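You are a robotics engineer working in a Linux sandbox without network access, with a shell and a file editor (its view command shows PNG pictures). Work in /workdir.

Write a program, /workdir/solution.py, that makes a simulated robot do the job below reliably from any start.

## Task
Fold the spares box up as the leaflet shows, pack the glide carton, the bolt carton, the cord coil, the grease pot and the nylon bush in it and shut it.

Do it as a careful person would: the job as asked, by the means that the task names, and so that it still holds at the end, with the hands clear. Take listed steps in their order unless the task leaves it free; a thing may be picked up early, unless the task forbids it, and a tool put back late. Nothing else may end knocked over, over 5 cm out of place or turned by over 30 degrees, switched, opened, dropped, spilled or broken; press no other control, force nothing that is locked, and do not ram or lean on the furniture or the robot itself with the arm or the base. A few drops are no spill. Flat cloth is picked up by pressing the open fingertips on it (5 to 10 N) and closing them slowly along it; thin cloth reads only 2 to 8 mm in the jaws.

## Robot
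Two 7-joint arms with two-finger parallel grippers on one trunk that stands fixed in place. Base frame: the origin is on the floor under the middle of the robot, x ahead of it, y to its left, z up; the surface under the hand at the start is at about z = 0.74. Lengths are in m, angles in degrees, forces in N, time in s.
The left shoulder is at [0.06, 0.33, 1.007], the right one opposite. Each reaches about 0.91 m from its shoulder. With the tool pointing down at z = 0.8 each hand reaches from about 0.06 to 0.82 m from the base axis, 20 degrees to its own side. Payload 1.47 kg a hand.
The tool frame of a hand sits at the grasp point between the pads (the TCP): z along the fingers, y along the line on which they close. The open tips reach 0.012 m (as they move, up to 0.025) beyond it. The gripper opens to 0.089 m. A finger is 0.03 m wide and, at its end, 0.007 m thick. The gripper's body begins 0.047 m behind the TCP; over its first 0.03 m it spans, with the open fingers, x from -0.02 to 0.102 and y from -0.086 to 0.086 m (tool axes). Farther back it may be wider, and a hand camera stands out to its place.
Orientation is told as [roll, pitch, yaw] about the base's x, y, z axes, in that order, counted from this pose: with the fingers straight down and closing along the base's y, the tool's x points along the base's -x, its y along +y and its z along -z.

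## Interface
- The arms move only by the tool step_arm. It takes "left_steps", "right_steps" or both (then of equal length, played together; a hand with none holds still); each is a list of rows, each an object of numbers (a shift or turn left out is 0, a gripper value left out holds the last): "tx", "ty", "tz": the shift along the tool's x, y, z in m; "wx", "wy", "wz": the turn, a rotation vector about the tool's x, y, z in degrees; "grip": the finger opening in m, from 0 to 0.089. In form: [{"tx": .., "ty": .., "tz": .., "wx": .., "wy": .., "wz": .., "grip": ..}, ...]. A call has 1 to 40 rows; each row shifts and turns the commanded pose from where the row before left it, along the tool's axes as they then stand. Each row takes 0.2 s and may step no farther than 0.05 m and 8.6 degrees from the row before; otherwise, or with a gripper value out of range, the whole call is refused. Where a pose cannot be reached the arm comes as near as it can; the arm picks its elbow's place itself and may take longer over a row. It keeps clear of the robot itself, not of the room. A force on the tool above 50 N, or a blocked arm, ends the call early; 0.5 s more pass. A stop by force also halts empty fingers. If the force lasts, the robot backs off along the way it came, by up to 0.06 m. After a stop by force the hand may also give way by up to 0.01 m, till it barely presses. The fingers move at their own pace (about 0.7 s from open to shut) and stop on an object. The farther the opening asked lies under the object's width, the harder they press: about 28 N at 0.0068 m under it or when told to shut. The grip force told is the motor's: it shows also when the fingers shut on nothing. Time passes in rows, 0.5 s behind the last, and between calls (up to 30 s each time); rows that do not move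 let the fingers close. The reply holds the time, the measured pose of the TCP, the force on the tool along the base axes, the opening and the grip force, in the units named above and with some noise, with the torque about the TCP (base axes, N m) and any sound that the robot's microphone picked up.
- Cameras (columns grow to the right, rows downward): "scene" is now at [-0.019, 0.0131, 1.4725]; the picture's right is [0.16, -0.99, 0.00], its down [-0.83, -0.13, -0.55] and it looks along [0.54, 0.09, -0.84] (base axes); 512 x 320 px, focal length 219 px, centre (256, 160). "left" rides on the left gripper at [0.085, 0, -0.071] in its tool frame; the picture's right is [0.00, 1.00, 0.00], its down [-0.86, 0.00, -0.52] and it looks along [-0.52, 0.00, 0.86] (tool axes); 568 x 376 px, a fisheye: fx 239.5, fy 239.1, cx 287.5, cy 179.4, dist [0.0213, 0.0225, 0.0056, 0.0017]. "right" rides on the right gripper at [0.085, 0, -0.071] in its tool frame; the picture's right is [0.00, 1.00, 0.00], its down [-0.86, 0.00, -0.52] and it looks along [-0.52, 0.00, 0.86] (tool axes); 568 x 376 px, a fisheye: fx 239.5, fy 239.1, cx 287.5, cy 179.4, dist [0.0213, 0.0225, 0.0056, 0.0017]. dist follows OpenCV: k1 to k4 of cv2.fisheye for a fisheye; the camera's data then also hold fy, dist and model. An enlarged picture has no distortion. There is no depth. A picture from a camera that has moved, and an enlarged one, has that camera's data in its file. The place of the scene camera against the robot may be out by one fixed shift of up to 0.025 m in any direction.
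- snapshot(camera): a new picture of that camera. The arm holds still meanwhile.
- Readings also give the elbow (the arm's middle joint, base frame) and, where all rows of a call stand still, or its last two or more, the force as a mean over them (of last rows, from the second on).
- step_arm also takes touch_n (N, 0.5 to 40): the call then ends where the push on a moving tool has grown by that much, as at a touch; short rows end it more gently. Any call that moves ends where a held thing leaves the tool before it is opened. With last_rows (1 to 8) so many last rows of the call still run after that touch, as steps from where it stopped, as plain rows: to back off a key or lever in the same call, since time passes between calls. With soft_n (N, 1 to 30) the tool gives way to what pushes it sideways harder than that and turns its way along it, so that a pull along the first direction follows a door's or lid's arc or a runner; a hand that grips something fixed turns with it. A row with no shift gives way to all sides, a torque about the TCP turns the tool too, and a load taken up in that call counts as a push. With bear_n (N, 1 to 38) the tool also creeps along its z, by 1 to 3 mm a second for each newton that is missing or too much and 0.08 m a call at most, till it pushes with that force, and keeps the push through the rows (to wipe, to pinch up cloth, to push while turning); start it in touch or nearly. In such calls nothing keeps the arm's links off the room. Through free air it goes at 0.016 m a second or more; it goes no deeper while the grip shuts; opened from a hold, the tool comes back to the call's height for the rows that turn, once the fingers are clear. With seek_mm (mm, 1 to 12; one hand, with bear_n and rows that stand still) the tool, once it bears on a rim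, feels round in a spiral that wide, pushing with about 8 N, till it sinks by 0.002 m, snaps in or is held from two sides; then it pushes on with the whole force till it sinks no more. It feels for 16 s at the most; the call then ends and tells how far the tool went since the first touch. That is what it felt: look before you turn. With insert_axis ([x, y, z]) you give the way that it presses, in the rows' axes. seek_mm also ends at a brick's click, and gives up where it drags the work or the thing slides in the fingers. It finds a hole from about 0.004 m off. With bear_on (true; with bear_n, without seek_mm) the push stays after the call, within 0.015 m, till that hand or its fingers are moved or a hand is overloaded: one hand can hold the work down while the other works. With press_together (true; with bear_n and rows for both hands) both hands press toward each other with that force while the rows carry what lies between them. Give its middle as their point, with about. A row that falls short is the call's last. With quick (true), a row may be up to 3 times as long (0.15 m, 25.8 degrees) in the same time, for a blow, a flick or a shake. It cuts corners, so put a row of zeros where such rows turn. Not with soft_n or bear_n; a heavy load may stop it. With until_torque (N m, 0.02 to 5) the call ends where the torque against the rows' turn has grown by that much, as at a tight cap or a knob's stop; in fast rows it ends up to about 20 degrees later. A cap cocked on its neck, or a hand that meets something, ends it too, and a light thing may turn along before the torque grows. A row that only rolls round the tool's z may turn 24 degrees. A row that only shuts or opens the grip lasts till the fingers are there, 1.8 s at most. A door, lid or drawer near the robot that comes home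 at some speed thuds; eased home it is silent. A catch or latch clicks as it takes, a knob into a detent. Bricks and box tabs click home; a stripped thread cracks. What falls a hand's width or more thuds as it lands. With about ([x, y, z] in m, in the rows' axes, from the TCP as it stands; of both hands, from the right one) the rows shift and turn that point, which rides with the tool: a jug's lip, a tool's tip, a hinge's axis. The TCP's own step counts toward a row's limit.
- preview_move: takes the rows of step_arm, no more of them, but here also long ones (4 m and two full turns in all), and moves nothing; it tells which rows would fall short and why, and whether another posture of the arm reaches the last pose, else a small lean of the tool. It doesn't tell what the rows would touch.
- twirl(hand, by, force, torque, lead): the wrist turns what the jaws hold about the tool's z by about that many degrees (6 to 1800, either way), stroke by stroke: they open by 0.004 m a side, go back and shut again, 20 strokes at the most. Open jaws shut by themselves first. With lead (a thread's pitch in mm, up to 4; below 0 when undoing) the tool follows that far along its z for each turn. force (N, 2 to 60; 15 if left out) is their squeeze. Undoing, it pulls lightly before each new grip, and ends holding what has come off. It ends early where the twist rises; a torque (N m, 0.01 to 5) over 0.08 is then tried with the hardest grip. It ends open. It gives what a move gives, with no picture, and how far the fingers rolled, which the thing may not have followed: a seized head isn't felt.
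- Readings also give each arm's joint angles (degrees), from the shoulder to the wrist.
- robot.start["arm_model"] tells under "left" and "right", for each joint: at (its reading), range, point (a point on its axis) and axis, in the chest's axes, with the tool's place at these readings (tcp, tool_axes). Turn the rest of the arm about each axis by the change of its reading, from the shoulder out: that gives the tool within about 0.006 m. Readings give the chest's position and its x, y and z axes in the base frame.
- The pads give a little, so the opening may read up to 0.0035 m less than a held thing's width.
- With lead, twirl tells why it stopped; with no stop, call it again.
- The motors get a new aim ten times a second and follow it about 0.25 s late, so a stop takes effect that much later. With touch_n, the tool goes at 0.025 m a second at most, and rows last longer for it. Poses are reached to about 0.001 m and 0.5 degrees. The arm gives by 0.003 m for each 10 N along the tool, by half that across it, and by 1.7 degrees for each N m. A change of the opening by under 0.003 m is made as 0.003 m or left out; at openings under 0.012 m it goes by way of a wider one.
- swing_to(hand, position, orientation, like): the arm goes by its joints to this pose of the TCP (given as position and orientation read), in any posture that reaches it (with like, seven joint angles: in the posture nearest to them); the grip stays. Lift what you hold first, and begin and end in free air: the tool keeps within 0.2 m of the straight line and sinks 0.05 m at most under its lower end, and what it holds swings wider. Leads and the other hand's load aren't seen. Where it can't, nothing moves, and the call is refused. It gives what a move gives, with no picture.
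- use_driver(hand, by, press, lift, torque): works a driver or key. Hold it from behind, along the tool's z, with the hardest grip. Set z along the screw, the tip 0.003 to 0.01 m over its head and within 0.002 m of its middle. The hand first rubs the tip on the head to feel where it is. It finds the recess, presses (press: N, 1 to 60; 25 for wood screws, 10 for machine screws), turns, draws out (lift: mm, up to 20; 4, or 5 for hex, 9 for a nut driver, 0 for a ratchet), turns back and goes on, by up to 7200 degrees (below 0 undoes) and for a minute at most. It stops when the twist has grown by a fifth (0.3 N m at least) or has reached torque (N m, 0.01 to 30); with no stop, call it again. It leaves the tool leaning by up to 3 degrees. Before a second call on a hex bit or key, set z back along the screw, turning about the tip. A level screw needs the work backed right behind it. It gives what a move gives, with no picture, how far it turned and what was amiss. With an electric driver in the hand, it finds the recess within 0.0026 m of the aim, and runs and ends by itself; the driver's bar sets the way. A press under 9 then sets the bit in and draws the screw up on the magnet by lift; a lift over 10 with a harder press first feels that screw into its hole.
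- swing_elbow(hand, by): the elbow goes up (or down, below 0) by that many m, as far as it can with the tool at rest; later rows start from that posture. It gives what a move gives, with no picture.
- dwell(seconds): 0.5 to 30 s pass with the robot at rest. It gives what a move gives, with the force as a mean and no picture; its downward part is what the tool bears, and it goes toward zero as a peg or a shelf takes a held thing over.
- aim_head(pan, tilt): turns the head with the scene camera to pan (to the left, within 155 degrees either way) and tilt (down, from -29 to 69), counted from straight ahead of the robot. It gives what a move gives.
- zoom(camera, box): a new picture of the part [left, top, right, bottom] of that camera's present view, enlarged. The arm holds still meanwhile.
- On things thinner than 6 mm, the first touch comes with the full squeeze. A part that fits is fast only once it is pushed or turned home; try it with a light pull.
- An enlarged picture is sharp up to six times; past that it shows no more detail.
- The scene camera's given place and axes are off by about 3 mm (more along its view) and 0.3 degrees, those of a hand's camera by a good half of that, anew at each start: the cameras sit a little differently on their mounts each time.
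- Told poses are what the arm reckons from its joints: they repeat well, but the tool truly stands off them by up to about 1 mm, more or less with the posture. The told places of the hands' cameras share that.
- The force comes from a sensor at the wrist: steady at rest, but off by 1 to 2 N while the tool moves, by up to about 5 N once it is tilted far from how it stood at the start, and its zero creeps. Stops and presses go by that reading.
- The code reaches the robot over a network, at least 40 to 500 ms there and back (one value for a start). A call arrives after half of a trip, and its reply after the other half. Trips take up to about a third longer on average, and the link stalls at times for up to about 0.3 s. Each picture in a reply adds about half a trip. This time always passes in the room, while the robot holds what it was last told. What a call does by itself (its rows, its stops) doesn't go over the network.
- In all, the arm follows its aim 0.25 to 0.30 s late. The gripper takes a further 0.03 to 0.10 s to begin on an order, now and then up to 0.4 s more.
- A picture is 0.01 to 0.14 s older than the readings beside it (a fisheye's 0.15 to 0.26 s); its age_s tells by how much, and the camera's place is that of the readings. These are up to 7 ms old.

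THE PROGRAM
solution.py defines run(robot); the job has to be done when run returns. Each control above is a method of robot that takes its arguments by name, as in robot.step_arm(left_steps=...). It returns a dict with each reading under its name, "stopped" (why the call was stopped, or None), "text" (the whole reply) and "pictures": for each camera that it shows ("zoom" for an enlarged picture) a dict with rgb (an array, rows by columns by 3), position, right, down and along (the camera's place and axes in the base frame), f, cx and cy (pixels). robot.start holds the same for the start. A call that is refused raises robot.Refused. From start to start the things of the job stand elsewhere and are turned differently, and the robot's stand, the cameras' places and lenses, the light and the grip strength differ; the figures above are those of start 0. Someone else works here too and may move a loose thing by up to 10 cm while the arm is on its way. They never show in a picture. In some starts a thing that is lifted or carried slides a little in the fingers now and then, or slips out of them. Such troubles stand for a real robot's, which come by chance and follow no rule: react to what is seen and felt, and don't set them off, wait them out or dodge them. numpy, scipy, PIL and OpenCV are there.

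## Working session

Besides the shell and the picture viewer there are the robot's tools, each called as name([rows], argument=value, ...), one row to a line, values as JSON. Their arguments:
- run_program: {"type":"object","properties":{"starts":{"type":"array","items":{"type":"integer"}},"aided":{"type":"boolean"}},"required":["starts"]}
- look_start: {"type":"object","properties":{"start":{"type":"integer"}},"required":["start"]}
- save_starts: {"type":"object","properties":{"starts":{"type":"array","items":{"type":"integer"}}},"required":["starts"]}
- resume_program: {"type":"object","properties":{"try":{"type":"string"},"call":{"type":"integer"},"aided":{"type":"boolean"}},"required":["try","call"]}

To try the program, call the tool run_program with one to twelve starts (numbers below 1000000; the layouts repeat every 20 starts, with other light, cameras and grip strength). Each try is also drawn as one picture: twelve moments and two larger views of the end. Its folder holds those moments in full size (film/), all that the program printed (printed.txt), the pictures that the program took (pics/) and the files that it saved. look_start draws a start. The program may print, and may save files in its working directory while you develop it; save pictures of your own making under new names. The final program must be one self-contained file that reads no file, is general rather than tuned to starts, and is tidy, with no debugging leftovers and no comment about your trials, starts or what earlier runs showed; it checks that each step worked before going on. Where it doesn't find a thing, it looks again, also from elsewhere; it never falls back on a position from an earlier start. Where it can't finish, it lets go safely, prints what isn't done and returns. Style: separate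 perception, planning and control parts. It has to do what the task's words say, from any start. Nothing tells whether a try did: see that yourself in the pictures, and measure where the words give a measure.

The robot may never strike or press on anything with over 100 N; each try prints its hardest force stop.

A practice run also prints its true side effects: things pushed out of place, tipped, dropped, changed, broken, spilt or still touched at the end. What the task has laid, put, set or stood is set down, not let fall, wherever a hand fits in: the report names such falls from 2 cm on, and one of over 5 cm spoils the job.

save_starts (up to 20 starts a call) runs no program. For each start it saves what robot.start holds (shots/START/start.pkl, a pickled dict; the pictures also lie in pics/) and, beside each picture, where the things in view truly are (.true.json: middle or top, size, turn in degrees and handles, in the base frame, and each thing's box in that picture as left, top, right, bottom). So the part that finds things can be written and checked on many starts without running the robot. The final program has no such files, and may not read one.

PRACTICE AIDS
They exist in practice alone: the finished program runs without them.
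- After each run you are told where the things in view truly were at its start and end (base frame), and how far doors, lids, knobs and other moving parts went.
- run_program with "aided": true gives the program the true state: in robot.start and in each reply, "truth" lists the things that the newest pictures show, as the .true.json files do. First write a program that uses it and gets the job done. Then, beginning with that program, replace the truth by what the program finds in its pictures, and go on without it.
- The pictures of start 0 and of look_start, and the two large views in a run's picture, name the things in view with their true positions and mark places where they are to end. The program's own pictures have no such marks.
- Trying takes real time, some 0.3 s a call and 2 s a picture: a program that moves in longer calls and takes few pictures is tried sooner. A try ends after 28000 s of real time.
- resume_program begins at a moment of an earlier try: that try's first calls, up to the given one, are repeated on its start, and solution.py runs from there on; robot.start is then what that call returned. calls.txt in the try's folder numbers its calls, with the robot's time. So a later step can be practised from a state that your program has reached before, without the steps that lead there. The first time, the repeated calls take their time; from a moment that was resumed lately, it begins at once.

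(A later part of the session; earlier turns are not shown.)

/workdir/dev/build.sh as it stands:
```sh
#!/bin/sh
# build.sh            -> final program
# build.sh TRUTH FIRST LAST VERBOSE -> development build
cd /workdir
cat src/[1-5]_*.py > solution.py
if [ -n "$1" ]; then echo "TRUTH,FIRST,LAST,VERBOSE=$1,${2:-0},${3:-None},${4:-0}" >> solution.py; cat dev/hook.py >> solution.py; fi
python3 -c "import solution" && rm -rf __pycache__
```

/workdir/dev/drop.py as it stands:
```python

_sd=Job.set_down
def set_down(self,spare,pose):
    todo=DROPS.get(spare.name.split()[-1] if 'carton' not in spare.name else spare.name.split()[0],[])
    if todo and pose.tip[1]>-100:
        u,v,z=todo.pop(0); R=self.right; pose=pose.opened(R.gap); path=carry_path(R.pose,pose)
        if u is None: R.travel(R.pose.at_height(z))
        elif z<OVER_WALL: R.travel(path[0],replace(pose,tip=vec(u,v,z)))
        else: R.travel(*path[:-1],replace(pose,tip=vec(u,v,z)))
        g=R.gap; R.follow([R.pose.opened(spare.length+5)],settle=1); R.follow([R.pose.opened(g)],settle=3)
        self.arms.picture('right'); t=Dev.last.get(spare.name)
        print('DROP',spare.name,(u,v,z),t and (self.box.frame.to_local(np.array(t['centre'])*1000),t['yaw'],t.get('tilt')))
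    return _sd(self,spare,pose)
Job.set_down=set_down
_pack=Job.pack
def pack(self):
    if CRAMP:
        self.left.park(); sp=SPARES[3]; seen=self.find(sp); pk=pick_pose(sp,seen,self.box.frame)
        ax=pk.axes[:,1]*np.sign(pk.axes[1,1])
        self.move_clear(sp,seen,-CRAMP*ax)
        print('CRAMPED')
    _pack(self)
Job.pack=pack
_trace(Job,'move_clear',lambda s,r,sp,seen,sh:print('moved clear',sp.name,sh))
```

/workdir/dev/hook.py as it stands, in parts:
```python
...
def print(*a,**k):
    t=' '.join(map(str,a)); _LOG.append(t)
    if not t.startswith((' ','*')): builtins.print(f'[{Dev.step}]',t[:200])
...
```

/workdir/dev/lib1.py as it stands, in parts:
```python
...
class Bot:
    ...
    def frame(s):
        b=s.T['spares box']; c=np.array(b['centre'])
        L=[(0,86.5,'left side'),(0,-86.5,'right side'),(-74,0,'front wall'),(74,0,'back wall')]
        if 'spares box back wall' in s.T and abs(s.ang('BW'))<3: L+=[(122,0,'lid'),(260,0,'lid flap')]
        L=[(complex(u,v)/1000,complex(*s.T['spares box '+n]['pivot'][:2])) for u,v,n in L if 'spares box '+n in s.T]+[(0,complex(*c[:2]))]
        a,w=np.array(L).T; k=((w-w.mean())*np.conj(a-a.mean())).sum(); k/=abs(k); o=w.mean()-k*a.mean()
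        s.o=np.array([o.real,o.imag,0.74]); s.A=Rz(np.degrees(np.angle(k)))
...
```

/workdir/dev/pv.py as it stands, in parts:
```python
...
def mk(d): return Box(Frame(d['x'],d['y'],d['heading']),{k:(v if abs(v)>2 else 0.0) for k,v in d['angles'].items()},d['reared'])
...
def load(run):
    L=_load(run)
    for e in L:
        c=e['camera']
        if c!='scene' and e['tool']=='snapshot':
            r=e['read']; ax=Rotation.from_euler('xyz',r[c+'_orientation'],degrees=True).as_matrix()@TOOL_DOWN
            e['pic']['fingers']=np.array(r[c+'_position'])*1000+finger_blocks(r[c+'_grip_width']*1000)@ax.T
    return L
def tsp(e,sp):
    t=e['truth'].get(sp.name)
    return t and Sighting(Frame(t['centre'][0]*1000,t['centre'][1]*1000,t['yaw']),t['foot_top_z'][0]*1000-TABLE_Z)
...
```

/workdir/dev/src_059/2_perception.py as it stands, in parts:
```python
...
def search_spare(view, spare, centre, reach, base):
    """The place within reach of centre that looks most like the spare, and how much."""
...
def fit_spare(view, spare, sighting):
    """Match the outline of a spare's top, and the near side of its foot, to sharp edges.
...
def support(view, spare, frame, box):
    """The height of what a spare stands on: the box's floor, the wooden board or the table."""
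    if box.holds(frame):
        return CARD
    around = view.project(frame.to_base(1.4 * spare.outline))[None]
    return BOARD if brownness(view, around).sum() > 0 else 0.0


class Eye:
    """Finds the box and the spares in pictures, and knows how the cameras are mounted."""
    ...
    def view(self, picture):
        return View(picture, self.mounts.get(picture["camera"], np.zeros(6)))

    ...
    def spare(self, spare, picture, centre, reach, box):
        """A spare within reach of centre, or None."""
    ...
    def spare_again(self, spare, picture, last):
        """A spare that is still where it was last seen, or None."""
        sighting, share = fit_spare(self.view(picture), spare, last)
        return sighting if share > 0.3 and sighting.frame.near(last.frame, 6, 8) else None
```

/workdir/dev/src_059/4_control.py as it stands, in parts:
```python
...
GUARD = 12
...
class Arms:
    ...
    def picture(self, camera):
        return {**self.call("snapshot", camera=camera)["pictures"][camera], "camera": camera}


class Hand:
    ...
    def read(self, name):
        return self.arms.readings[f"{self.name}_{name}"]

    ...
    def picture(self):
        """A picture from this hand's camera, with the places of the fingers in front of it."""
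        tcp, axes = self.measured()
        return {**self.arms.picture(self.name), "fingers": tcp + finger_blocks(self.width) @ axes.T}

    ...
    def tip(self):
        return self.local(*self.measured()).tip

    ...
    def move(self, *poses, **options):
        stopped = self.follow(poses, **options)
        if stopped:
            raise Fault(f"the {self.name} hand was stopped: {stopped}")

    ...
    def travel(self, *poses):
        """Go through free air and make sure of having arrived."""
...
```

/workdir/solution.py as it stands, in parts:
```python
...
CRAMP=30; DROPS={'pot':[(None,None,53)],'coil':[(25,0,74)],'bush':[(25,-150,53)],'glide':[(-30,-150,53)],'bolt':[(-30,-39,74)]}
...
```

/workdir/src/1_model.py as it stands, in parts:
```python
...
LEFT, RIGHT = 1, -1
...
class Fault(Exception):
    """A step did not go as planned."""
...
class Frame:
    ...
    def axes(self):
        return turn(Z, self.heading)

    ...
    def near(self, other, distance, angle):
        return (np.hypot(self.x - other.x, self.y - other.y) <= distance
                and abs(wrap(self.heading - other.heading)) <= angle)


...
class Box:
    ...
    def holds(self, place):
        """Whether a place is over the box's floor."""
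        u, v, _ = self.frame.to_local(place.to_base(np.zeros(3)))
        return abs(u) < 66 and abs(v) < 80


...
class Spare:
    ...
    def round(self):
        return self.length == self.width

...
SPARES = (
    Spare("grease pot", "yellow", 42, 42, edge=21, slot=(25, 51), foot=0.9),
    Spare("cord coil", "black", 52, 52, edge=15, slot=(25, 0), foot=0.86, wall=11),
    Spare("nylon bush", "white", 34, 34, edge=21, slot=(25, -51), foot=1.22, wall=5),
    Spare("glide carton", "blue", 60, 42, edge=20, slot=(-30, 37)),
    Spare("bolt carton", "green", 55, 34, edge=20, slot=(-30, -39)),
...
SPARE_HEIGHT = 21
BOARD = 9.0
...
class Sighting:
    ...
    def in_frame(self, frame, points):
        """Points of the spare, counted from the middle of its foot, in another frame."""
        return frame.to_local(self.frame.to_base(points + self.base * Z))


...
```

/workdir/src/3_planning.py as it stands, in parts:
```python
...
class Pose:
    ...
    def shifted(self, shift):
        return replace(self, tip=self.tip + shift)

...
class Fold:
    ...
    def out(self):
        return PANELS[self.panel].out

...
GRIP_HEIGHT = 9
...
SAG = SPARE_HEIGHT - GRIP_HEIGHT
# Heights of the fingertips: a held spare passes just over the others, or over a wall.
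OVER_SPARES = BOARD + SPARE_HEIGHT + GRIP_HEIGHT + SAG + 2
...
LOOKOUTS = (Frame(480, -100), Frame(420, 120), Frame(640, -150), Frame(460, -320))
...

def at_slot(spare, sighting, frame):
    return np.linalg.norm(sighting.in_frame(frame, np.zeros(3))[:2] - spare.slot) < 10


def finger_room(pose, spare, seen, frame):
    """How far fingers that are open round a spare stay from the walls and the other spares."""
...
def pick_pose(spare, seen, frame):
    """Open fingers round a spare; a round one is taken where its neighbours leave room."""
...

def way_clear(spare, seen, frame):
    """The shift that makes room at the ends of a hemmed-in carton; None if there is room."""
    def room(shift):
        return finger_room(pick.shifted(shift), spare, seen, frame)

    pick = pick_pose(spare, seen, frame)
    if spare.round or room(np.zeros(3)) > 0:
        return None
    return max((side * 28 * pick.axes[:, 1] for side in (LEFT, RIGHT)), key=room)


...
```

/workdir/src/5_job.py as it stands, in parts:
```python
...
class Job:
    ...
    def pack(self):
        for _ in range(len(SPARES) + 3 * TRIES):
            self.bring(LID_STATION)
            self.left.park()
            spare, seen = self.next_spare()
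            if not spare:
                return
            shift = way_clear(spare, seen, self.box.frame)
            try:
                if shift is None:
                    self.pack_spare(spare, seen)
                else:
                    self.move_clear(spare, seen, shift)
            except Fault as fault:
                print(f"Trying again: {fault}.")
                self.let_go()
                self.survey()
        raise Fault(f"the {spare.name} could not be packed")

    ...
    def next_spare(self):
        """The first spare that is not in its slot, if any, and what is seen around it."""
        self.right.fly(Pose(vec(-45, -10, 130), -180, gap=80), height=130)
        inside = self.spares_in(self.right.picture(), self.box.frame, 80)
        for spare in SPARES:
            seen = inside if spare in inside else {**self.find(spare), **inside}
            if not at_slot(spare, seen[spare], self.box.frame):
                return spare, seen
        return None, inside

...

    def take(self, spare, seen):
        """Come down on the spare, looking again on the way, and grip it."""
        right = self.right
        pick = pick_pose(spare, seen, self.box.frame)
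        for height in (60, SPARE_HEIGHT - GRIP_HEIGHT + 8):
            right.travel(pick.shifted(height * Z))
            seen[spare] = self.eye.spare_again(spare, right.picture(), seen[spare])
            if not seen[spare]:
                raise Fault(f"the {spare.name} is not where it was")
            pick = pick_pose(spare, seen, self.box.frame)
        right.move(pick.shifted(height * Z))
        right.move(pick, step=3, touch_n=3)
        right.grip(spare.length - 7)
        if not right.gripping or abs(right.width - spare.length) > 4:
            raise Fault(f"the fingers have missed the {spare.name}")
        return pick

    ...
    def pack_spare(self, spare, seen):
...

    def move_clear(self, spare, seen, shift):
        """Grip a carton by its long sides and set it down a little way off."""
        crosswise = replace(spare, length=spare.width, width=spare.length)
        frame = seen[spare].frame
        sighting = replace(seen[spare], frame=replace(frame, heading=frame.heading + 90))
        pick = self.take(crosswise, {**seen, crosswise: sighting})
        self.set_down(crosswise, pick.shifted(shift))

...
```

```bash
cd /workdir && python3 - <<'E'
import sys
sys.path.insert(0,'dev'); from ed import sub
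sub(2,'"white": (blue + 1.0) / 1.2 - 3','"white": (blue + 0.55) / 0.85 - 3')
E
cat > dev/sp_all.py <<'E'
import sys
exec(open('/workdir/dev/pv.py').read())
from multiprocessing import Pool
def one(run):
    L=load(run); out=[]; k=0; E=Eye()
    for i,e in enumerate(L):
        if e['by'] not in('find','next_spare'): continue
        k=k+1 if e['by']=='find' and L[i-1]['by']=='find' else 0
        box=mk(e['guess']); view=E.view(e['pic'])
        c,reach=(LOOKOUTS[k],220) if e['by']=='find' else (box.frame,80)
        for sp in SPARES:
            t=tsp(e,sp)
            rough,_=search_spare(view,sp,c,reach,BOARD/2); base=support(view,sp,rough.frame,box)
            s,score=search_spare(view,sp,rough.frame,10,base); s,share=fit_spare(view,sp,s)
            out.append((run,i,e['by'],sp.name,(t and s.frame.near(t.frame,6,999)),box.holds(s.frame),score,share))
    return out
if __name__=='__main__':
    import glob,os,pickle
    runs=[os.path.basename(d) for p in sys.argv[1:] for d in sorted(glob.glob(f'/workdir/runs/{p}_start*'))]
    R=sum(Pool(6).map(one,runs),[]); pickle.dump(R,open('/workdir/dev/sp_all.pkl','wb'))
    for sp in SPARES:
        for by in('find','next_spare'):
            X=[r for r in R if r[3]==sp.name and r[2]==by]
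            P=np.array(sorted(r[6]*r[7] for r in X))
            bad=[r[6]*r[7] for r in X if r[4] is not None and not r[4]]
            print(sp.name,by,len(P),'max bad',round(max(bad+[0]),2),'near thr',P[(P>.07)&(P<.22)])
E
timeout 570 python3 dev/sp_all.py 063 056 058
```

```text
grease pot find 124 max bad 0.04 near thr []
grease pot next_spare 142 max bad 0.0 near thr []
cord coil find 124 max bad 0.11 near thr [0.07 0.07 0.07 0.07 0.07 0.07 0.07 0.07 0.08 0.08 0.08 0.08 0.08 0.08 0.08 0.08 0.08 0.08 0.08 0.08 0.08 0.08 0.08 0.08 0.08 0.08 0.08 0.08 0.08 0.09 0.09 0.09 0.09 0.09 0.09 0.09 0.09 0.09 0.09
 0.09 0.09 0.09 0.09 0.09 0.09 0.09 0.09 0.1  0.1  0.1  0.1  0.1  0.1  0.1  0.1  0.1  0.1  0.1  0.1  0.1  0.1  0.11 0.11 0.11]
cord coil next_spare 142 max bad 0.06 near thr []
nylon bush find 124 max bad 0.07 near thr [0.07 0.16 0.19 0.2  0.21 0.21 0.21]
nylon bush next_spare 142 max bad 0.03 near thr []
glide carton find 124 max bad 0.38 near thr []
glide carton next_spare 142 max bad 0.0 near thr []
bolt carton find 124 max bad 0.05 near thr []
bolt carton next_spare 142 max bad 0.0 near thr []
```

```bash
cd /workdir && python3 - <<'E'
import sys,pickle
sys.path.insert(0,'dev'); from ed import sub
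R=pickle.load(open('dev/sp_all.pkl','rb'))
for r in R:
    if r[4] is not None and not r[4] and r[6]*r[7]>.1: print(r)
import numpy as np
for n in set(r[3] for r in R):
    X=np.array([r[6:] for r in R if r[3]==n and r[6]*r[7]>.14]); print(n,len(X),X.min(0).round(2),X.prod(1).min().round(2))
sub(2,"return sighting if score > 0.3 and share > 0.35 else None","return sighting if score * share > 0.14 and share > 0.35 else None")
E
```

```text
('063_start305', 32, 'find', 'cord coil', np.False_, np.False_, 0.3172813653945923, 0.358114066102751)
('063_start305', 32, 'find', 'glide carton', np.False_, np.False_, 0.6645452380180359, 0.5766931262618545)
('056_start10', 51, 'find', 'cord coil', np.False_, np.False_, 0.23375025391578674, 0.43167080447384726)
('056_start12', 41, 'find', 'cord coil', np.False_, np.False_, 0.2623445689678192, 0.4112497241656711)
('056_start6', 41, 'find', 'cord coil', np.False_, np.False_, 0.25057411193847656, 0.4062739849596881)
('056_start6', 46, 'find', 'cord coil', np.False_, np.False_, 0.25328007340431213, 0.3960915079433128)
('056_start8', 55, 'find', 'cord coil', np.False_, np.False_, 0.2606489956378937, 0.4140793350028316)
nylon bush 149 [0.26 0.39] 0.16
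cord coil 144 [0.53 0.45] 0.27
bolt carton 145 [0.43 0.58] 0.29
grease pot 144 [0.47 0.52] 0.26
glide carton 146 [0.66 0.58] 0.38
```

```bash
cd /workdir && cat > dev/droptest.sh <<'E'
#!/bin/sh
cd /workdir
sh dev/build.sh "(419,184,0,{'LS':90,'RS':90,'LFE':90,'RFE':90,'LBE':95,'RBE':95,'FW':90,'WT':90,'IW':90,'BW':40,'LW':94,'RW':94,'FL':58},False)" 12 ${2:-13} 2; (echo "$1"; cat dev/drop.py) >> solution.py; python3 -c "import solution"
E
sh dev/droptest.sh "CRAMP=30; DROPS={'bush':[(25,-150,53)],'glide':[(-30,-150,53)],'bolt':[(-30,-20,74)]}"
```

```text
(no output)
```

resume_program(try="059_start305", call=302, aided=true)

```text
start 305: the program ran to its end; ended at 1318 s after 288 calls; force stops 2, the hardest at 50 N; side effects: bolt carton was dropped, not set down; bolt carton was let fall 6 cm into its place; picture: runs/064_start305/film.png
truly, at the start (base frame, m): spares box middle [0.538, 0.222, 0.741], turned -77.0 degrees; glide carton middle [0.475, -0.053, 0.759], turned -95.0 degrees; spares box inside top [0.54, 0.223, 0.743], turned -77.0 degrees; bolt carton middle [0.467, -0.146, 0.759], turned -95.0 degrees; cord coil middle [0.556, -0.105, 0.758], turned -95.0 degrees; grease pot middle [0.39, -0.046, 0.759], turned -95.0 degrees; nylon bush middle [0.383, -0.136, 0.759], turned -95.0 degrees; spares box front wall middle [0.442, 0.2, 0.741], turned to -0.0 degrees (shut 90.0, open 0.0); spares box wall top middle [0.416, 0.194, 0.741], turned to -0.0 degrees (shut 90.0, open 0.0); spares box left front ear middle [0.416, 0.308, 0.741], turned to -0.0 degrees (shut 90.0, open 0.0); spares board middle [0.471, -0.098, 0.744], turned -95.0 degrees; spares box inner wall middle [0.389, 0.188, 0.741], turned to 0.0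 degrees (shut 90.0, open 0.0); spares box left side middle [0.514, 0.33, 0.741], turned to 0.0 degrees (shut 90.0, open 0.0); spares box right front ear middle [0.465, 0.092, 0.741], turned to -0.0 degrees (shut 90.0, open 0.0); spares box right side middle [0.563, 0.114, 0.741], turned to 0.0 degrees (shut 90.0, open 0.0); spares box back wall middle [0.634, 0.244, 0.741], turned to -0.0 degrees (shut 90.0, open 0.0)
truly, at the end (base frame, m): spares box middle [0.416, 0.185, 0.741], turned -90.0 degrees; glide carton middle [0.384, 0.226, 0.753], turned -89.0 degrees; spares box inside top [0.417, 0.185, 0.743], turned -90.0 degrees; bolt carton middle [0.386, 0.167, 0.753], turned -89.0 degrees; cord coil middle [0.442, 0.187, 0.752], turned -95.0 degrees; grease pot middle [0.442, 0.235, 0.753], turned -94.0 degrees; nylon bush middle [0.442, 0.134, 0.753], turned -99.0 degrees; spares board middle [0.47, -0.096, 0.744], turned -96.0 degrees; spares box right side middle [0.416, 0.099, 0.766], turned to 91.0 degrees (shut 90.0, open 0.0); spares box left side middle [0.416, 0.272, 0.766], turned to 89.9 degrees (shut 90.0, open 0.0); spares box right lid wing middle [0.573, 0.105, 0.83], turned to 95.0 degrees (shut 90.0, open 0.0); spares box left lid wing middle [0.574, 0.266, 0.83], turned to 94.4 degrees (shut 90.0, open 0.0); spares box right back ear middle [0.484, 0.126, 0.765], turned to 95.6 degrees (shut 90.0, open 0.0); spares box left back ear middle [0.485, 0.245, 0.766], turned to 94.2 degrees (shut 90.0, open 0.0); spares box wall top middle [0.345, 0.185, 0.789], turned to 95.0 degrees (shut 90.0, open 0.0); spares box inner wall middle [0.348, 0.185, 0.765], turned to 85.4 degrees (shut 90.0, open 0.0)
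truly, parts that move: spares box front wall turns from 90 (shut) to 0 (open) degrees: -0 at the start, -0 to 90.5 on the way, 89.5 at the end; spares box wall top turns from 90 (shut) to 0 (open) degrees: -0 at the start, -0 to 95.1 on the way, 95 at the end; spares box left front ear turns from 90 (shut) to 0 (open) degrees: -0 at the start, -0 to 90.1 on the way, 89.6 at the end; spares box inner wall turns from 90 (shut) to 0 (open) degrees: 0 at the start, 0 to 90.1 on the way, 85.4 at the end; spares box left side turns from 90 (shut) to 0 (open) degrees: 0 at the start, 0 to 89.9 on the way, 89.9 at the end; spares box right front ear turns from 90 (shut) to 0 (open) degrees: -0 at the start, -0 to 89.6 on the way, 89.6 at the end; spares box right side turns from 90 (shut) to 0 (open) degrees: 0 at the start, 0 to 91.1 on the way, 91 at the end; spares box back wall turns from 90 (shut) to 0 (open) degrees: -0 at the start, -0 to 40.4 on the way, 38.7 at the end
[pack the spares] moved clear glide carton [ -2.5 -29.9   0. ]
[pack the spares] CRAMPED
[pack the spares] DROP nylon bush (25, -150, 53) (array([  31. , -154.3,   10. ]), -99.0, 0)
[pack the spares] Trying again: the nylon bush has slipped out.
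[pack the spares] moved clear glide carton [ 2.4 27.9 -0. ]
[pack the spares] DROP glide carton (-30, -150, 53) (array([ -30.3, -150.9,   10. ]), -88.0, 0)
[pack the spares] Trying again: the glide carton has slipped out.
[pack the spares] DROP bolt carton (-30, -20, 74) (array([-31.3, -18.5,  13. ]), -89.0, 0)
[pack the spares] Trying again: the bolt carton has slipped out.
[pack the spares] Trying again: the right hand does not reach its place: stopped in row 3 (right hand): the force on the tool passed its limit at 50 N (the readings are from after the stop); the commanded pose is now t
[pack the spares] Trying again: the right hand does not reach its place: None.
[pack the spares] While letting go: the right hand was stopped: out of reach.
[pack the spares] Trying again: the right hand does not reach its place: None.
[pack the spares] While letting go: the right hand was stopped: out of reach.
[pack the spares] Trying again: the right hand was stopped: stopped in row 5 (right hand): the force on the tool changed by as much as was asked; the commanded pose now lies on the row's line, as far along as the tool 
[pack the spares] Trying again: the right hand does not reach its place: None.
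[pack the spares] Trying again: the right hand was stopped: stopped in row 6 (right hand): the force on the tool changed by as much as was asked; the commanded pose now lies on the row's line, as far along as the tool 
[pack the spares] Trying again: the right hand does not reach its place: None.
[pack the spares] While letting go: the right hand was stopped: stopped in row 1 (right hand): the force on the tool passed its limit at 50 N (the readings are from after the stop); the commanded pose is now the measur
[pack the spares] Trying again: the right hand was stopped: stopped in row 6 (right hand): the force on the tool changed by as much as was asked; the commanded pose now lies on the row's line, as far along as the tool 
[pack the spares] Trying again: the right hand does not reach its place: None.
[pack the spares] Stopped: the bolt carton could not be packed.
[pack the spares] Not done: pack the spares.
[pack the spares] robot time 1318.3 calls 288 pics 81 real 605
```

```bash
cd /workdir && python3 - <<'E'
import sys
sys.path.insert(0,'dev'); from ed import sub
sub(3,'''def at_slot(spare, sighting, frame):
    return np.linalg.norm(sighting.in_frame(frame, np.zeros(3))[:2] - spare.slot) < 10


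''','')
sub(3,'''def way_clear(spare, seen, frame):
    """The shift that makes room at the ends of a hemmed-in carton; None if there is room."""
    def room(shift):
        return finger_room(pick.shifted(shift), spare, seen, frame)

    pick = pick_pose(spare, seen, frame)
    if spare.round or room(np.zeros(3)) > 0:
        return None
    return max((side * 28 * pick.axes[:, 1] for side in (LEFT, RIGHT)), key=room)
''','''def hemmed_in(spare, seen, frame):
    return finger_room(pick_pose(spare, seen, frame), spare, seen, frame) < 0


def stowed(spare, seen, box):
    """Whether a spare is in its slot, or elsewhere in the box where no finger gets at it."""
    offset = seen[spare].in_frame(box.frame, np.zeros(3))[:2] - spare.slot
    return (np.linalg.norm(offset) < 10
            or box.holds(seen[spare].frame) and hemmed_in(spare, seen, box.frame))


def way_clear(spare, seen, frame):
    """The lengthwise shift that makes room at the ends of a carton."""
    pick = pick_pose(spare, seen, frame)
    return max((side * 28 * pick.axes[:, 1] for side in (LEFT, RIGHT)),
               key=lambda shift: finger_room(pick.shifted(shift), spare, seen, frame))
''')
sub(3,'''# Heights of the fingertips: a held''','''# How far above its grip the open hand takes a last look at a spare.
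LAST_LOOK = SAG + 8
# Heights of the fingertips: a held''')
sub(5,'''            shift = way_clear(spare, seen, self.box.frame)
            try:
                if shift is None:
                    self.pack_spare(spare, seen)
                else:
                    self.move_clear(spare, seen, shift)
''','''            try:
                if hemmed_in(spare, seen, self.box.frame) and not spare.round:
                    self.move_clear(spare, seen)
                else:
                    self.pack_spare(spare, seen)
''')
sub(5,'''"""The first spare that is not in its slot, if any, and what is seen around it."""''','''"""The first spare that is not stowed, if any, and what is seen around it."""''')
sub(5,"if not at_slot(spare, seen[spare], self.box.frame):","if not stowed(spare, seen, self.box):")
sub(5,'''    def take(self, spare, seen):
        """Come down on the spare, looking again on the way, and grip it."""
        right = self.right
        pick = pick_pose(spare, seen, self.box.frame)
        for height in (60, SPARE_HEIGHT - GRIP_HEIGHT + 8):
            right.travel(pick.shifted(height * Z))
            seen[spare] = self.eye.spare_again(spare, right.picture(), seen[spare])
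            if not seen[spare]:
                raise Fault(f"the {spare.name} is not where it was")
            pick = pick_pose(spare, seen, self.box.frame)
        right.move(pick.shifted(height * Z))
''','''    def aim_at(self, spare, seen):
        """Look at the spare again, and give the pose for gripping it."""
        seen[spare] = self.eye.spare_again(spare, self.right.picture(), seen[spare])
        if not seen[spare]:
            raise Fault(f"the {spare.name} is not where it was")
        return pick_pose(spare, seen, self.box.frame)

    def take(self, spare, seen):
        """Come down on the spare, looking again on the way, and grip it."""
        right = self.right
        right.travel(pick_pose(spare, seen, self.box.frame).shifted(60 * Z))
        right.move(self.aim_at(spare, seen).shifted(LAST_LOOK * Z), step=5, settle=2, touch_n=GUARD)
        pick = self.aim_at(spare, seen)
        right.move(pick.shifted(LAST_LOOK * Z))
''')
sub(5,'''    def move_clear(self, spare, seen, shift):
        """Grip a carton by its long sides and set it down a little way off."""
''','''    def move_clear(self, spare, seen):
        """Grip a carton by its long sides and set it down a little way off."""
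        shift = way_clear(spare, seen, self.box.frame)
''')
s=open('dev/drop.py').read()
s=s.replace("self.move_clear(sp,seen,-CRAMP*ax)","global way_clear; w=way_clear; way_clear=lambda *a:-CRAMP*ax; self.move_clear(sp,seen); way_clear=w").replace("lambda s,r,sp,seen,sh:print('moved clear',sp.name,sh)","lambda s,r,sp,seen:print('moved clear',sp.name)")
open('dev/drop.py','w').write(s)
E
sh dev/droptest.sh "CRAMP=22; DROPS={'pot':[(25,10,74)],'coil':[(25,-45,74)],'bush':[(25,-30,74)],'glide':[(-30,-10,74)],'bolt':[(-30,-20,74)]}" None
```

```text
(no output)
```

resume_program(try="059_start305", call=302, aided=true)

```text
start 305: the program ran to its end; ended at 1164 s after 199 calls; force stops 0; side effects: glide carton was dropped, not set down; bolt carton was dropped, not set down; spline coil was dropped, not set down; glide carton was let fall 6 cm into its place; bolt carton was let fall 5 cm into its place; cord coil was let fall 6 cm into its place; picture: runs/065_start305/film.png
truly, at the start (base frame, m): spares box middle [0.538, 0.222, 0.741], turned -77.0 degrees; glide carton middle [0.475, -0.053, 0.759], turned -95.0 degrees; spares box inside top [0.54, 0.223, 0.743], turned -77.0 degrees; bolt carton middle [0.467, -0.146, 0.759], turned -95.0 degrees; cord coil middle [0.556, -0.105, 0.758], turned -95.0 degrees; grease pot middle [0.39, -0.046, 0.759], turned -95.0 degrees; nylon bush middle [0.383, -0.136, 0.759], turned -95.0 degrees; spares box front wall middle [0.442, 0.2, 0.741], turned to -0.0 degrees (shut 90.0, open 0.0); spares box wall top middle [0.416, 0.194, 0.741], turned to -0.0 degrees (shut 90.0, open 0.0); spares box left front ear middle [0.416, 0.308, 0.741], turned to -0.0 degrees (shut 90.0, open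 0.0); spares board middle [0.471, -0.098, 0.744], turned -95.0 degrees; spares box inner wall middle [0.389, 0.188, 0.741], turned to 0.0 degrees (shut 90.0, open 0.0); spares box left side middle [0.514, 0.33, 0.741], turned to 0.0 degrees (shut 90.0, open 0.0); spares box right front ear middle [0.465, 0.092, 0.741], turned to -0.0 degrees (shut 90.0, open 0.0); spares box right side middle [0.563, 0.114, 0.741], turned to 0.0 degrees (shut 90.0, open 0.0); spares box back wall middle [0.634, 0.244, 0.741], turned to -0.0 degrees (shut 90.0, open 0.0)
truly, at the end (base frame, m): spares box middle [0.418, 0.186, 0.741], turned -90.0 degrees; spares board middle [0.471, -0.098, 0.744], turned -95.0 degrees; spares box right lid wing middle [0.422, 0.106, 0.774], turned to 95.1 degrees (shut 90.0, open 0.0); spares box left lid wing middle [0.421, 0.267, 0.774], turned to 94.5 degrees (shut 90.0, open 0.0); spares box right side middle [0.419, 0.1, 0.766], turned to 91.0 degrees (shut 90.0, open 0.0); spares box left side middle [0.418, 0.273, 0.766], turned to 89.1 degrees (shut 90.0, open 0.0); spares box lid middle [0.426, 0.186, 0.792], turned to 90.5 degrees (shut 90.0, open 0.0); spares box wall top middle [0.347, 0.186, 0.79], turned to 89.1 degrees (shut 90.0, open 0.0); spares box lid flap middle [0.356, 0.186, 0.775], turned to 88.8 degrees (shut 90.0, open 0.0); spares box inner wall middle [0.351, 0.186, 0.766], turned to 90.1 degrees (shut 90.0, open 0.0); spares box front wall middle [0.344, 0.186, 0.766], turned to 89.4 degrees (shut 90.0, open 0.0); spares box back wall middle [0.494, 0.187, 0.766], turned to 87.4 degrees (shut 90.0, open 0.0); cloth tub middle [0.739, 0.624, 0.78], turned -90.0 degrees
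truly, parts that move: spares box front wall turns from 90 (shut) to 0 (open) degrees: -0 at the start, -0 to 89.7 on the way, 89.4 at the end; spares box wall top turns from 90 (shut) to 0 (open) degrees: -0 at the start, -0 to 89.1 on the way, 89.1 at the end; spares box left front ear turns from 90 (shut) to 0 (open) degrees: -0 at the start, -0 to 89.9 on the way, 89.6 at the end; spares box inner wall turns from 90 (shut) to 0 (open) degrees: 0 at the start, 0 to 90.1 on the way, 90.1 at the end; spares box left side turns from 90 (shut) to 0 (open) degrees: 0 at the start, 0 to 89.2 on the way, 89.1 at the end; spares box right front ear turns from 90 (shut) to 0 (open) degrees: -0 at the start, -0 to 89.6 on the way, 89.6 at the end; spares box right side turns from 90 (shut) to 0 (open) degrees: 0 at the start, 0 to 91.1 on the way, 91 at the end; spares box back wall turns from 90 (shut) to 0 (open) degrees: -0 at the start, -0 to 90.7 on the way, 87.4 at the end
[pack the spares] moved clear glide carton
[pack the spares] CRAMPED
[pack the spares] DROP grease pot (25, 10, 74) (array([29. ,  7.8, 13. ]), -99.0, 0)
[pack the spares] Trying again: the grease pot has slipped out.
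[pack the spares] DROP cord coil (25, -45, 74) (array([ 24.1, -46.9,  12. ]), -98.0, 0)
[pack the spares] Trying again: the cord coil has slipped out.
[pack the spares] DROP nylon bush (25, -30, 74) (array([ 24.9, -30.4,  32. ]), -98.0, 0)
[pack the spares] Trying again: the nylon bush has slipped out.
[pack the spares] moved clear glide carton
[pack the spares] DROP glide carton (-30, -10, 74) (array([-31.2,  -9.5,  13. ]), -90.0, 0)
[pack the spares] Trying again: the glide carton has slipped out.
[pack the spares] DROP bolt carton (-30, -20, 74) (array([-32.7, -20.9,  22. ]), -88.0, 21)
[pack the spares] Trying again: the bolt carton has slipped out.
[shut the lid] The box is folded, packed and shut.
[shut the lid] robot time 1164.4 calls 199 pics 51 real 412
```

```bash
cd /workdir && python3 - <<'E'
import sys
sys.path.insert(0,'dev'); from ed import sub
sub(5,"pose.tip[2] + SAG + 2:","pose.tip[2] + SPARE_HEIGHT + 2:")
sub(5,'''"""Carry the spare to that pose, and let go once it is felt to stand."""''','''"""Carry the spare to that pose and let go once it is felt to stand, even on another."""''')
E
sh dev/droptest.sh "CRAMP=0; DROPS={'coil':[(25,-38,74)],'glide':[(-30,-48,74)]}" None
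```

```text
(no output)
```

resume_program(try="059_start305", call=302, aided=true)

```text
start 305: the program ran to its end; ended at 1073 s after 145 calls; force stops 0; side effects: glide carton was dropped, not set down; glide carton was let fall 7 cm into its place; picture: runs/066_start305/film.png
truly, at the start (base frame, m): spares box middle [0.538, 0.222, 0.741], turned -77.0 degrees; glide carton middle [0.475, -0.053, 0.759], turned -95.0 degrees; spares box inside top [0.54, 0.223, 0.743], turned -77.0 degrees; bolt carton middle [0.467, -0.146, 0.759], turned -95.0 degrees; cord coil middle [0.556, -0.105, 0.758], turned -95.0 degrees; grease pot middle [0.39, -0.046, 0.759], turned -95.0 degrees; nylon bush middle [0.383, -0.136, 0.759], turned -95.0 degrees; spares box front wall middle [0.442, 0.2, 0.741], turned to -0.0 degrees (shut 90.0, open 0.0); spares box wall top middle [0.416, 0.194, 0.741], turned to -0.0 degrees (shut 90.0, open 0.0); spares box left front ear middle [0.416, 0.308, 0.741], turned to -0.0 degrees (shut 90.0, open 0.0); spares board middle [0.471, -0.098, 0.744], turned -95.0 degrees; spares box inner wall middle [0.389, 0.188, 0.741], turned to 0.0 degrees (shut 90.0, open 0.0); spares box left side middle [0.514, 0.33, 0.741], turned to 0.0 degrees (shut 90.0, open 0.0); spares box right front ear middle [0.465, 0.092, 0.741], turned to -0.0 degrees (shut 90.0, open 0.0); spares box right side middle [0.563, 0.114, 0.741], turned to 0.0 degrees (shut 90.0, open 0.0); spares box back wall middle [0.634, 0.244, 0.741], turned to -0.0 degrees (shut 90.0, open 0.0)
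truly, at the end (base frame, m): spares box middle [0.419, 0.185, 0.741], turned -89.0 degrees; spares box inside top [0.42, 0.185, 0.743], turned -89.0 degrees; spares board middle [0.471, -0.098, 0.744], turned -95.0 degrees; spares box right lid wing middle [0.423, 0.105, 0.774], turned to 95.1 degrees (shut 90.0, open 0.0); spares box right side middle [0.42, 0.099, 0.766], turned to 91.0 degrees (shut 90.0, open 0.0); spares box left lid wing middle [0.421, 0.266, 0.774], turned to 94.5 degrees (shut 90.0, open 0.0); spares box left side middle [0.418, 0.272, 0.766], turned to 89.1 degrees (shut 90.0, open 0.0); spares box lid middle [0.426, 0.185, 0.792], turned to 90.6 degrees (shut 90.0, open 0.0); spares box wall top middle [0.348, 0.184, 0.79], turned to 89.1 degrees (shut 90.0, open 0.0); spares box lid flap middle [0.356, 0.184, 0.775], turned to 88.7 degrees (shut 90.0, open 0.0); spares box inner wall middle [0.351, 0.184, 0.766], turned to 90.1 degrees (shut 90.0, open 0.0); spares box front wall middle [0.344, 0.184, 0.766], turned to 89.4 degrees (shut 90.0, open 0.0); spares box back wall middle [0.494, 0.186, 0.766], turned to 87.5 degrees (shut 90.0, open 0.0); cloth tub middle [0.739, 0.624, 0.78], turned -90.0 degrees
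truly, parts that move: spares box front wall turns from 90 (shut) to 0 (open) degrees: -0 at the start, -0 to 90.2 on the way, 89.4 at the end; spares box wall top turns from 90 (shut) to 0 (open) degrees: -0 at the start, -0 to 89.1 on the way, 89.1 at the end; spares box left front ear turns from 90 (shut) to 0 (open) degrees: -0 at the start, -0 to 89.6 on the way, 89.6 at the end; spares box inner wall turns from 90 (shut) to 0 (open) degrees: 0 at the start, 0 to 90.1 on the way, 90.1 at the end; spares box left side turns from 90 (shut) to 0 (open) degrees: 0 at the start, 0 to 89.2 on the way, 89.1 at the end; spares box right front ear turns from 90 (shut) to 0 (open) degrees: -0 at the start, -0 to 89.6 on the way, 89.6 at the end; spares box right side turns from 90 (shut) to 0 (open) degrees: 0 at the start, 0 to 91.1 on the way, 91 at the end; spares box back wall turns from 90 (shut) to 0 (open) degrees: -0 at the start, -0 to 90.7 on the way, 87.5 at the end
[pack the spares] DROP cord coil (25, -38, 74) (array([ 23.7, -40.2,  12. ]), -98.0, 0)
[pack the spares] Trying again: the cord coil has slipped out.
[pack the spares] DROP glide carton (-30, -48, 74) (array([-32.4, -47.9,  13. ]), -89.0, 0)
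[pack the spares] Trying again: the glide carton has slipped out.
[shut the lid] The box is folded, packed and shut.
[shut the lid] robot time 1072.8 calls 145 pics 37 real 344
```

```bash
cd /workdir && python3 - <<'E'
import pickle,cv2,numpy as np
ims=[]
for r in('065','066'):
    L=pickle.load(open(f'runs/{r}_start305/log.pkl','rb'))
    e=[e for e in L if e['by']=='next_spare'][-1]
    ims.append(cv2.imdecode(e['pic']['rgb'],1)[0:210,140:430,::-1])
cv2.imwrite('dev/m.png',cv2.resize(np.hstack(ims),None,fx=1.5,fy=1.5))
E
grep -E "see .* 80 " runs/066_start305/log.txt | tail -5
sh dev/build.sh; awk 'length>100{print FILENAME": "FNR}' solution.py; python3 - <<'E'
import ast,re,collections
s=open('/workdir/solution.py').read(); t=ast.parse(s)
names=[n.name for n in ast.walk(t) if isinstance(n,(ast.FunctionDef,ast.ClassDef))]+[x.id for n in t.body if isinstance(n,ast.Assign) for tt in n.targets for x in ast.walk(tt) if isinstance(x,ast.Name)]+[a.asname or a.name for n in t.body if isinstance(n,(ast.Import,ast.ImportFrom)) for a in n.names]
c=collections.Counter(re.findall(r'\w+',s)); print([n for n in names if c[n]<2])
E
sed -n '/# ---- packing/,/# ---- shutting/p' solution.py
```

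```text
  see glide carton 80 [-30.2 -48.9   2.8] err [ 2.1 -0.2 -0.2]
  see grease pot 80 [26.2 49.9  2.8] err [ 1.1  0.8 -0.2]
  see cord coil 80 [27.  -3.1  2.8] err [ 2.1  0.8 -0.2]
  see nylon bush 80 [ 26.8 -54.1   2.8] err [ 2.1 -0.2 -0.2]
  see bolt carton 80 [-30.1 -38.9   2.8] err [  2.1  -0.2 -20.2]
['run', '__getitem__']
    # ---- packing ---------------------------------------------------------------------

    def pack(self):
        for _ in range(len(SPARES) + 3 * TRIES):
            self.bring(LID_STATION)
            self.left.park()
            spare, seen = self.next_spare()
            if not spare:
                return
            try:
                if hemmed_in(spare, seen, self.box.frame) and not spare.round:
                    self.move_clear(spare, seen)
                else:
                    self.pack_spare(spare, seen)
            except Fault as fault:
                print(f"Trying again: {fault}.")
                self.let_go()
                self.survey()
        raise Fault(f"the {spare.name} could not be packed")

    def spares_in(self, picture, centre, reach):
        seen = {spare: self.eye.spare(spare, picture, centre, reach, self.box) for spare in SPARES}
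        return {spare: sighting for spare, sighting in seen.items() if sighting}

    def next_spare(self):
        """The first spare that is not stowed, if any, and what is seen around it."""
        self.right.fly(Pose(vec(-45, -10, 130), -180, gap=80), height=130)
        inside = self.spares_in(self.right.picture(), self.box.frame, 80)
        for spare in SPARES:
            seen = inside if spare in inside else {**self.find(spare), **inside}
            if not stowed(spare, seen, self.box):
                return spare, seen
        return None, inside

    def find(self, spare):
        """Where the spare is, and those around it."""
        for place in LOOKOUTS:
            self.right.fly(lookout_pose(place, self.box.frame))
            seen = self.spares_in(self.right.picture(), place, 220)
            if spare in seen:
                return seen
        raise Fault(f"the {spare.name} is not to be seen")

    def aim_at(self, spare, seen):
        """Look at the spare again, and give the pose for gripping it."""
        seen[spare] = self.eye.spare_again(spare, self.right.picture(), seen[spare])
        if not seen[spare]:
            raise Fault(f"the {spare.name} is not where it was")
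        return pick_pose(spare, seen, self.box.frame)

    def take(self, spare, seen):
        """Come down on the spare, looking again on the way, and grip it."""
        right = self.right
        right.travel(pick_pose(spare, seen, self.box.frame).shifted(60 * Z))
        right.move(self.aim_at(spare, seen).shifted(LAST_LOOK * Z), step=5, settle=2, touch_n=GUARD)
        pick = self.aim_at(spare, seen)
        right.move(pick.shifted(LAST_LOOK * Z))
        right.move(pick, step=3, touch_n=3)
        right.grip(spare.length - 7)
        if not right.gripping or abs(right.width - spare.length) > 4:
            raise Fault(f"the fingers have missed the {spare.name}")
        return pick

    def set_down(self, spare, pose):
        """Carry the spare to that pose and let go once it is felt to stand, even on another."""
        right = self.right
        pose = pose.opened(right.gap)
        right.travel(*carry_path(right.pose, pose))
        if not right.gripping:
            raise Fault(f"the {spare.name} has slipped out")
        self.confirm(right)
        right.move(pose.shifted(30 * Z), step=10, touch_n=4)
        right.follow([pose.shifted(6 * Z)], step=3, touch_n=3) or right.follow(
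            [pose.shifted(-4 * Z)], step=1.5, touch_n=2)
        if right.tip[2] > pose.tip[2] + SPARE_HEIGHT + 2:
            raise Fault(f"something is in the way of the {spare.name}")
        right.grip(spare.length + 6)
        right.move(right.pose.at_height(OVER_WALL), step=10)

    def pack_spare(self, spare, seen):
        pick = self.take(spare, seen)
        try:
            self.set_down(spare, slot_pose(spare))
        except Fault:
            if self.right.gripping:
                self.set_down(spare, pick)
            raise

    def move_clear(self, spare, seen):
        """Grip a carton by its long sides and set it down a little way off."""
        shift = way_clear(spare, seen, self.box.frame)
        crosswise = replace(spare, length=spare.width, width=spare.length)
        frame = seen[spare].frame
        sighting = replace(seen[spare], frame=replace(frame, heading=frame.heading + 90))
        pick = self.take(crosswise, {**seen, crosswise: sighting})
        self.set_down(crosswise, pick.shifted(shift))

    # ---- shutting --------------------------------------------------------------------
```

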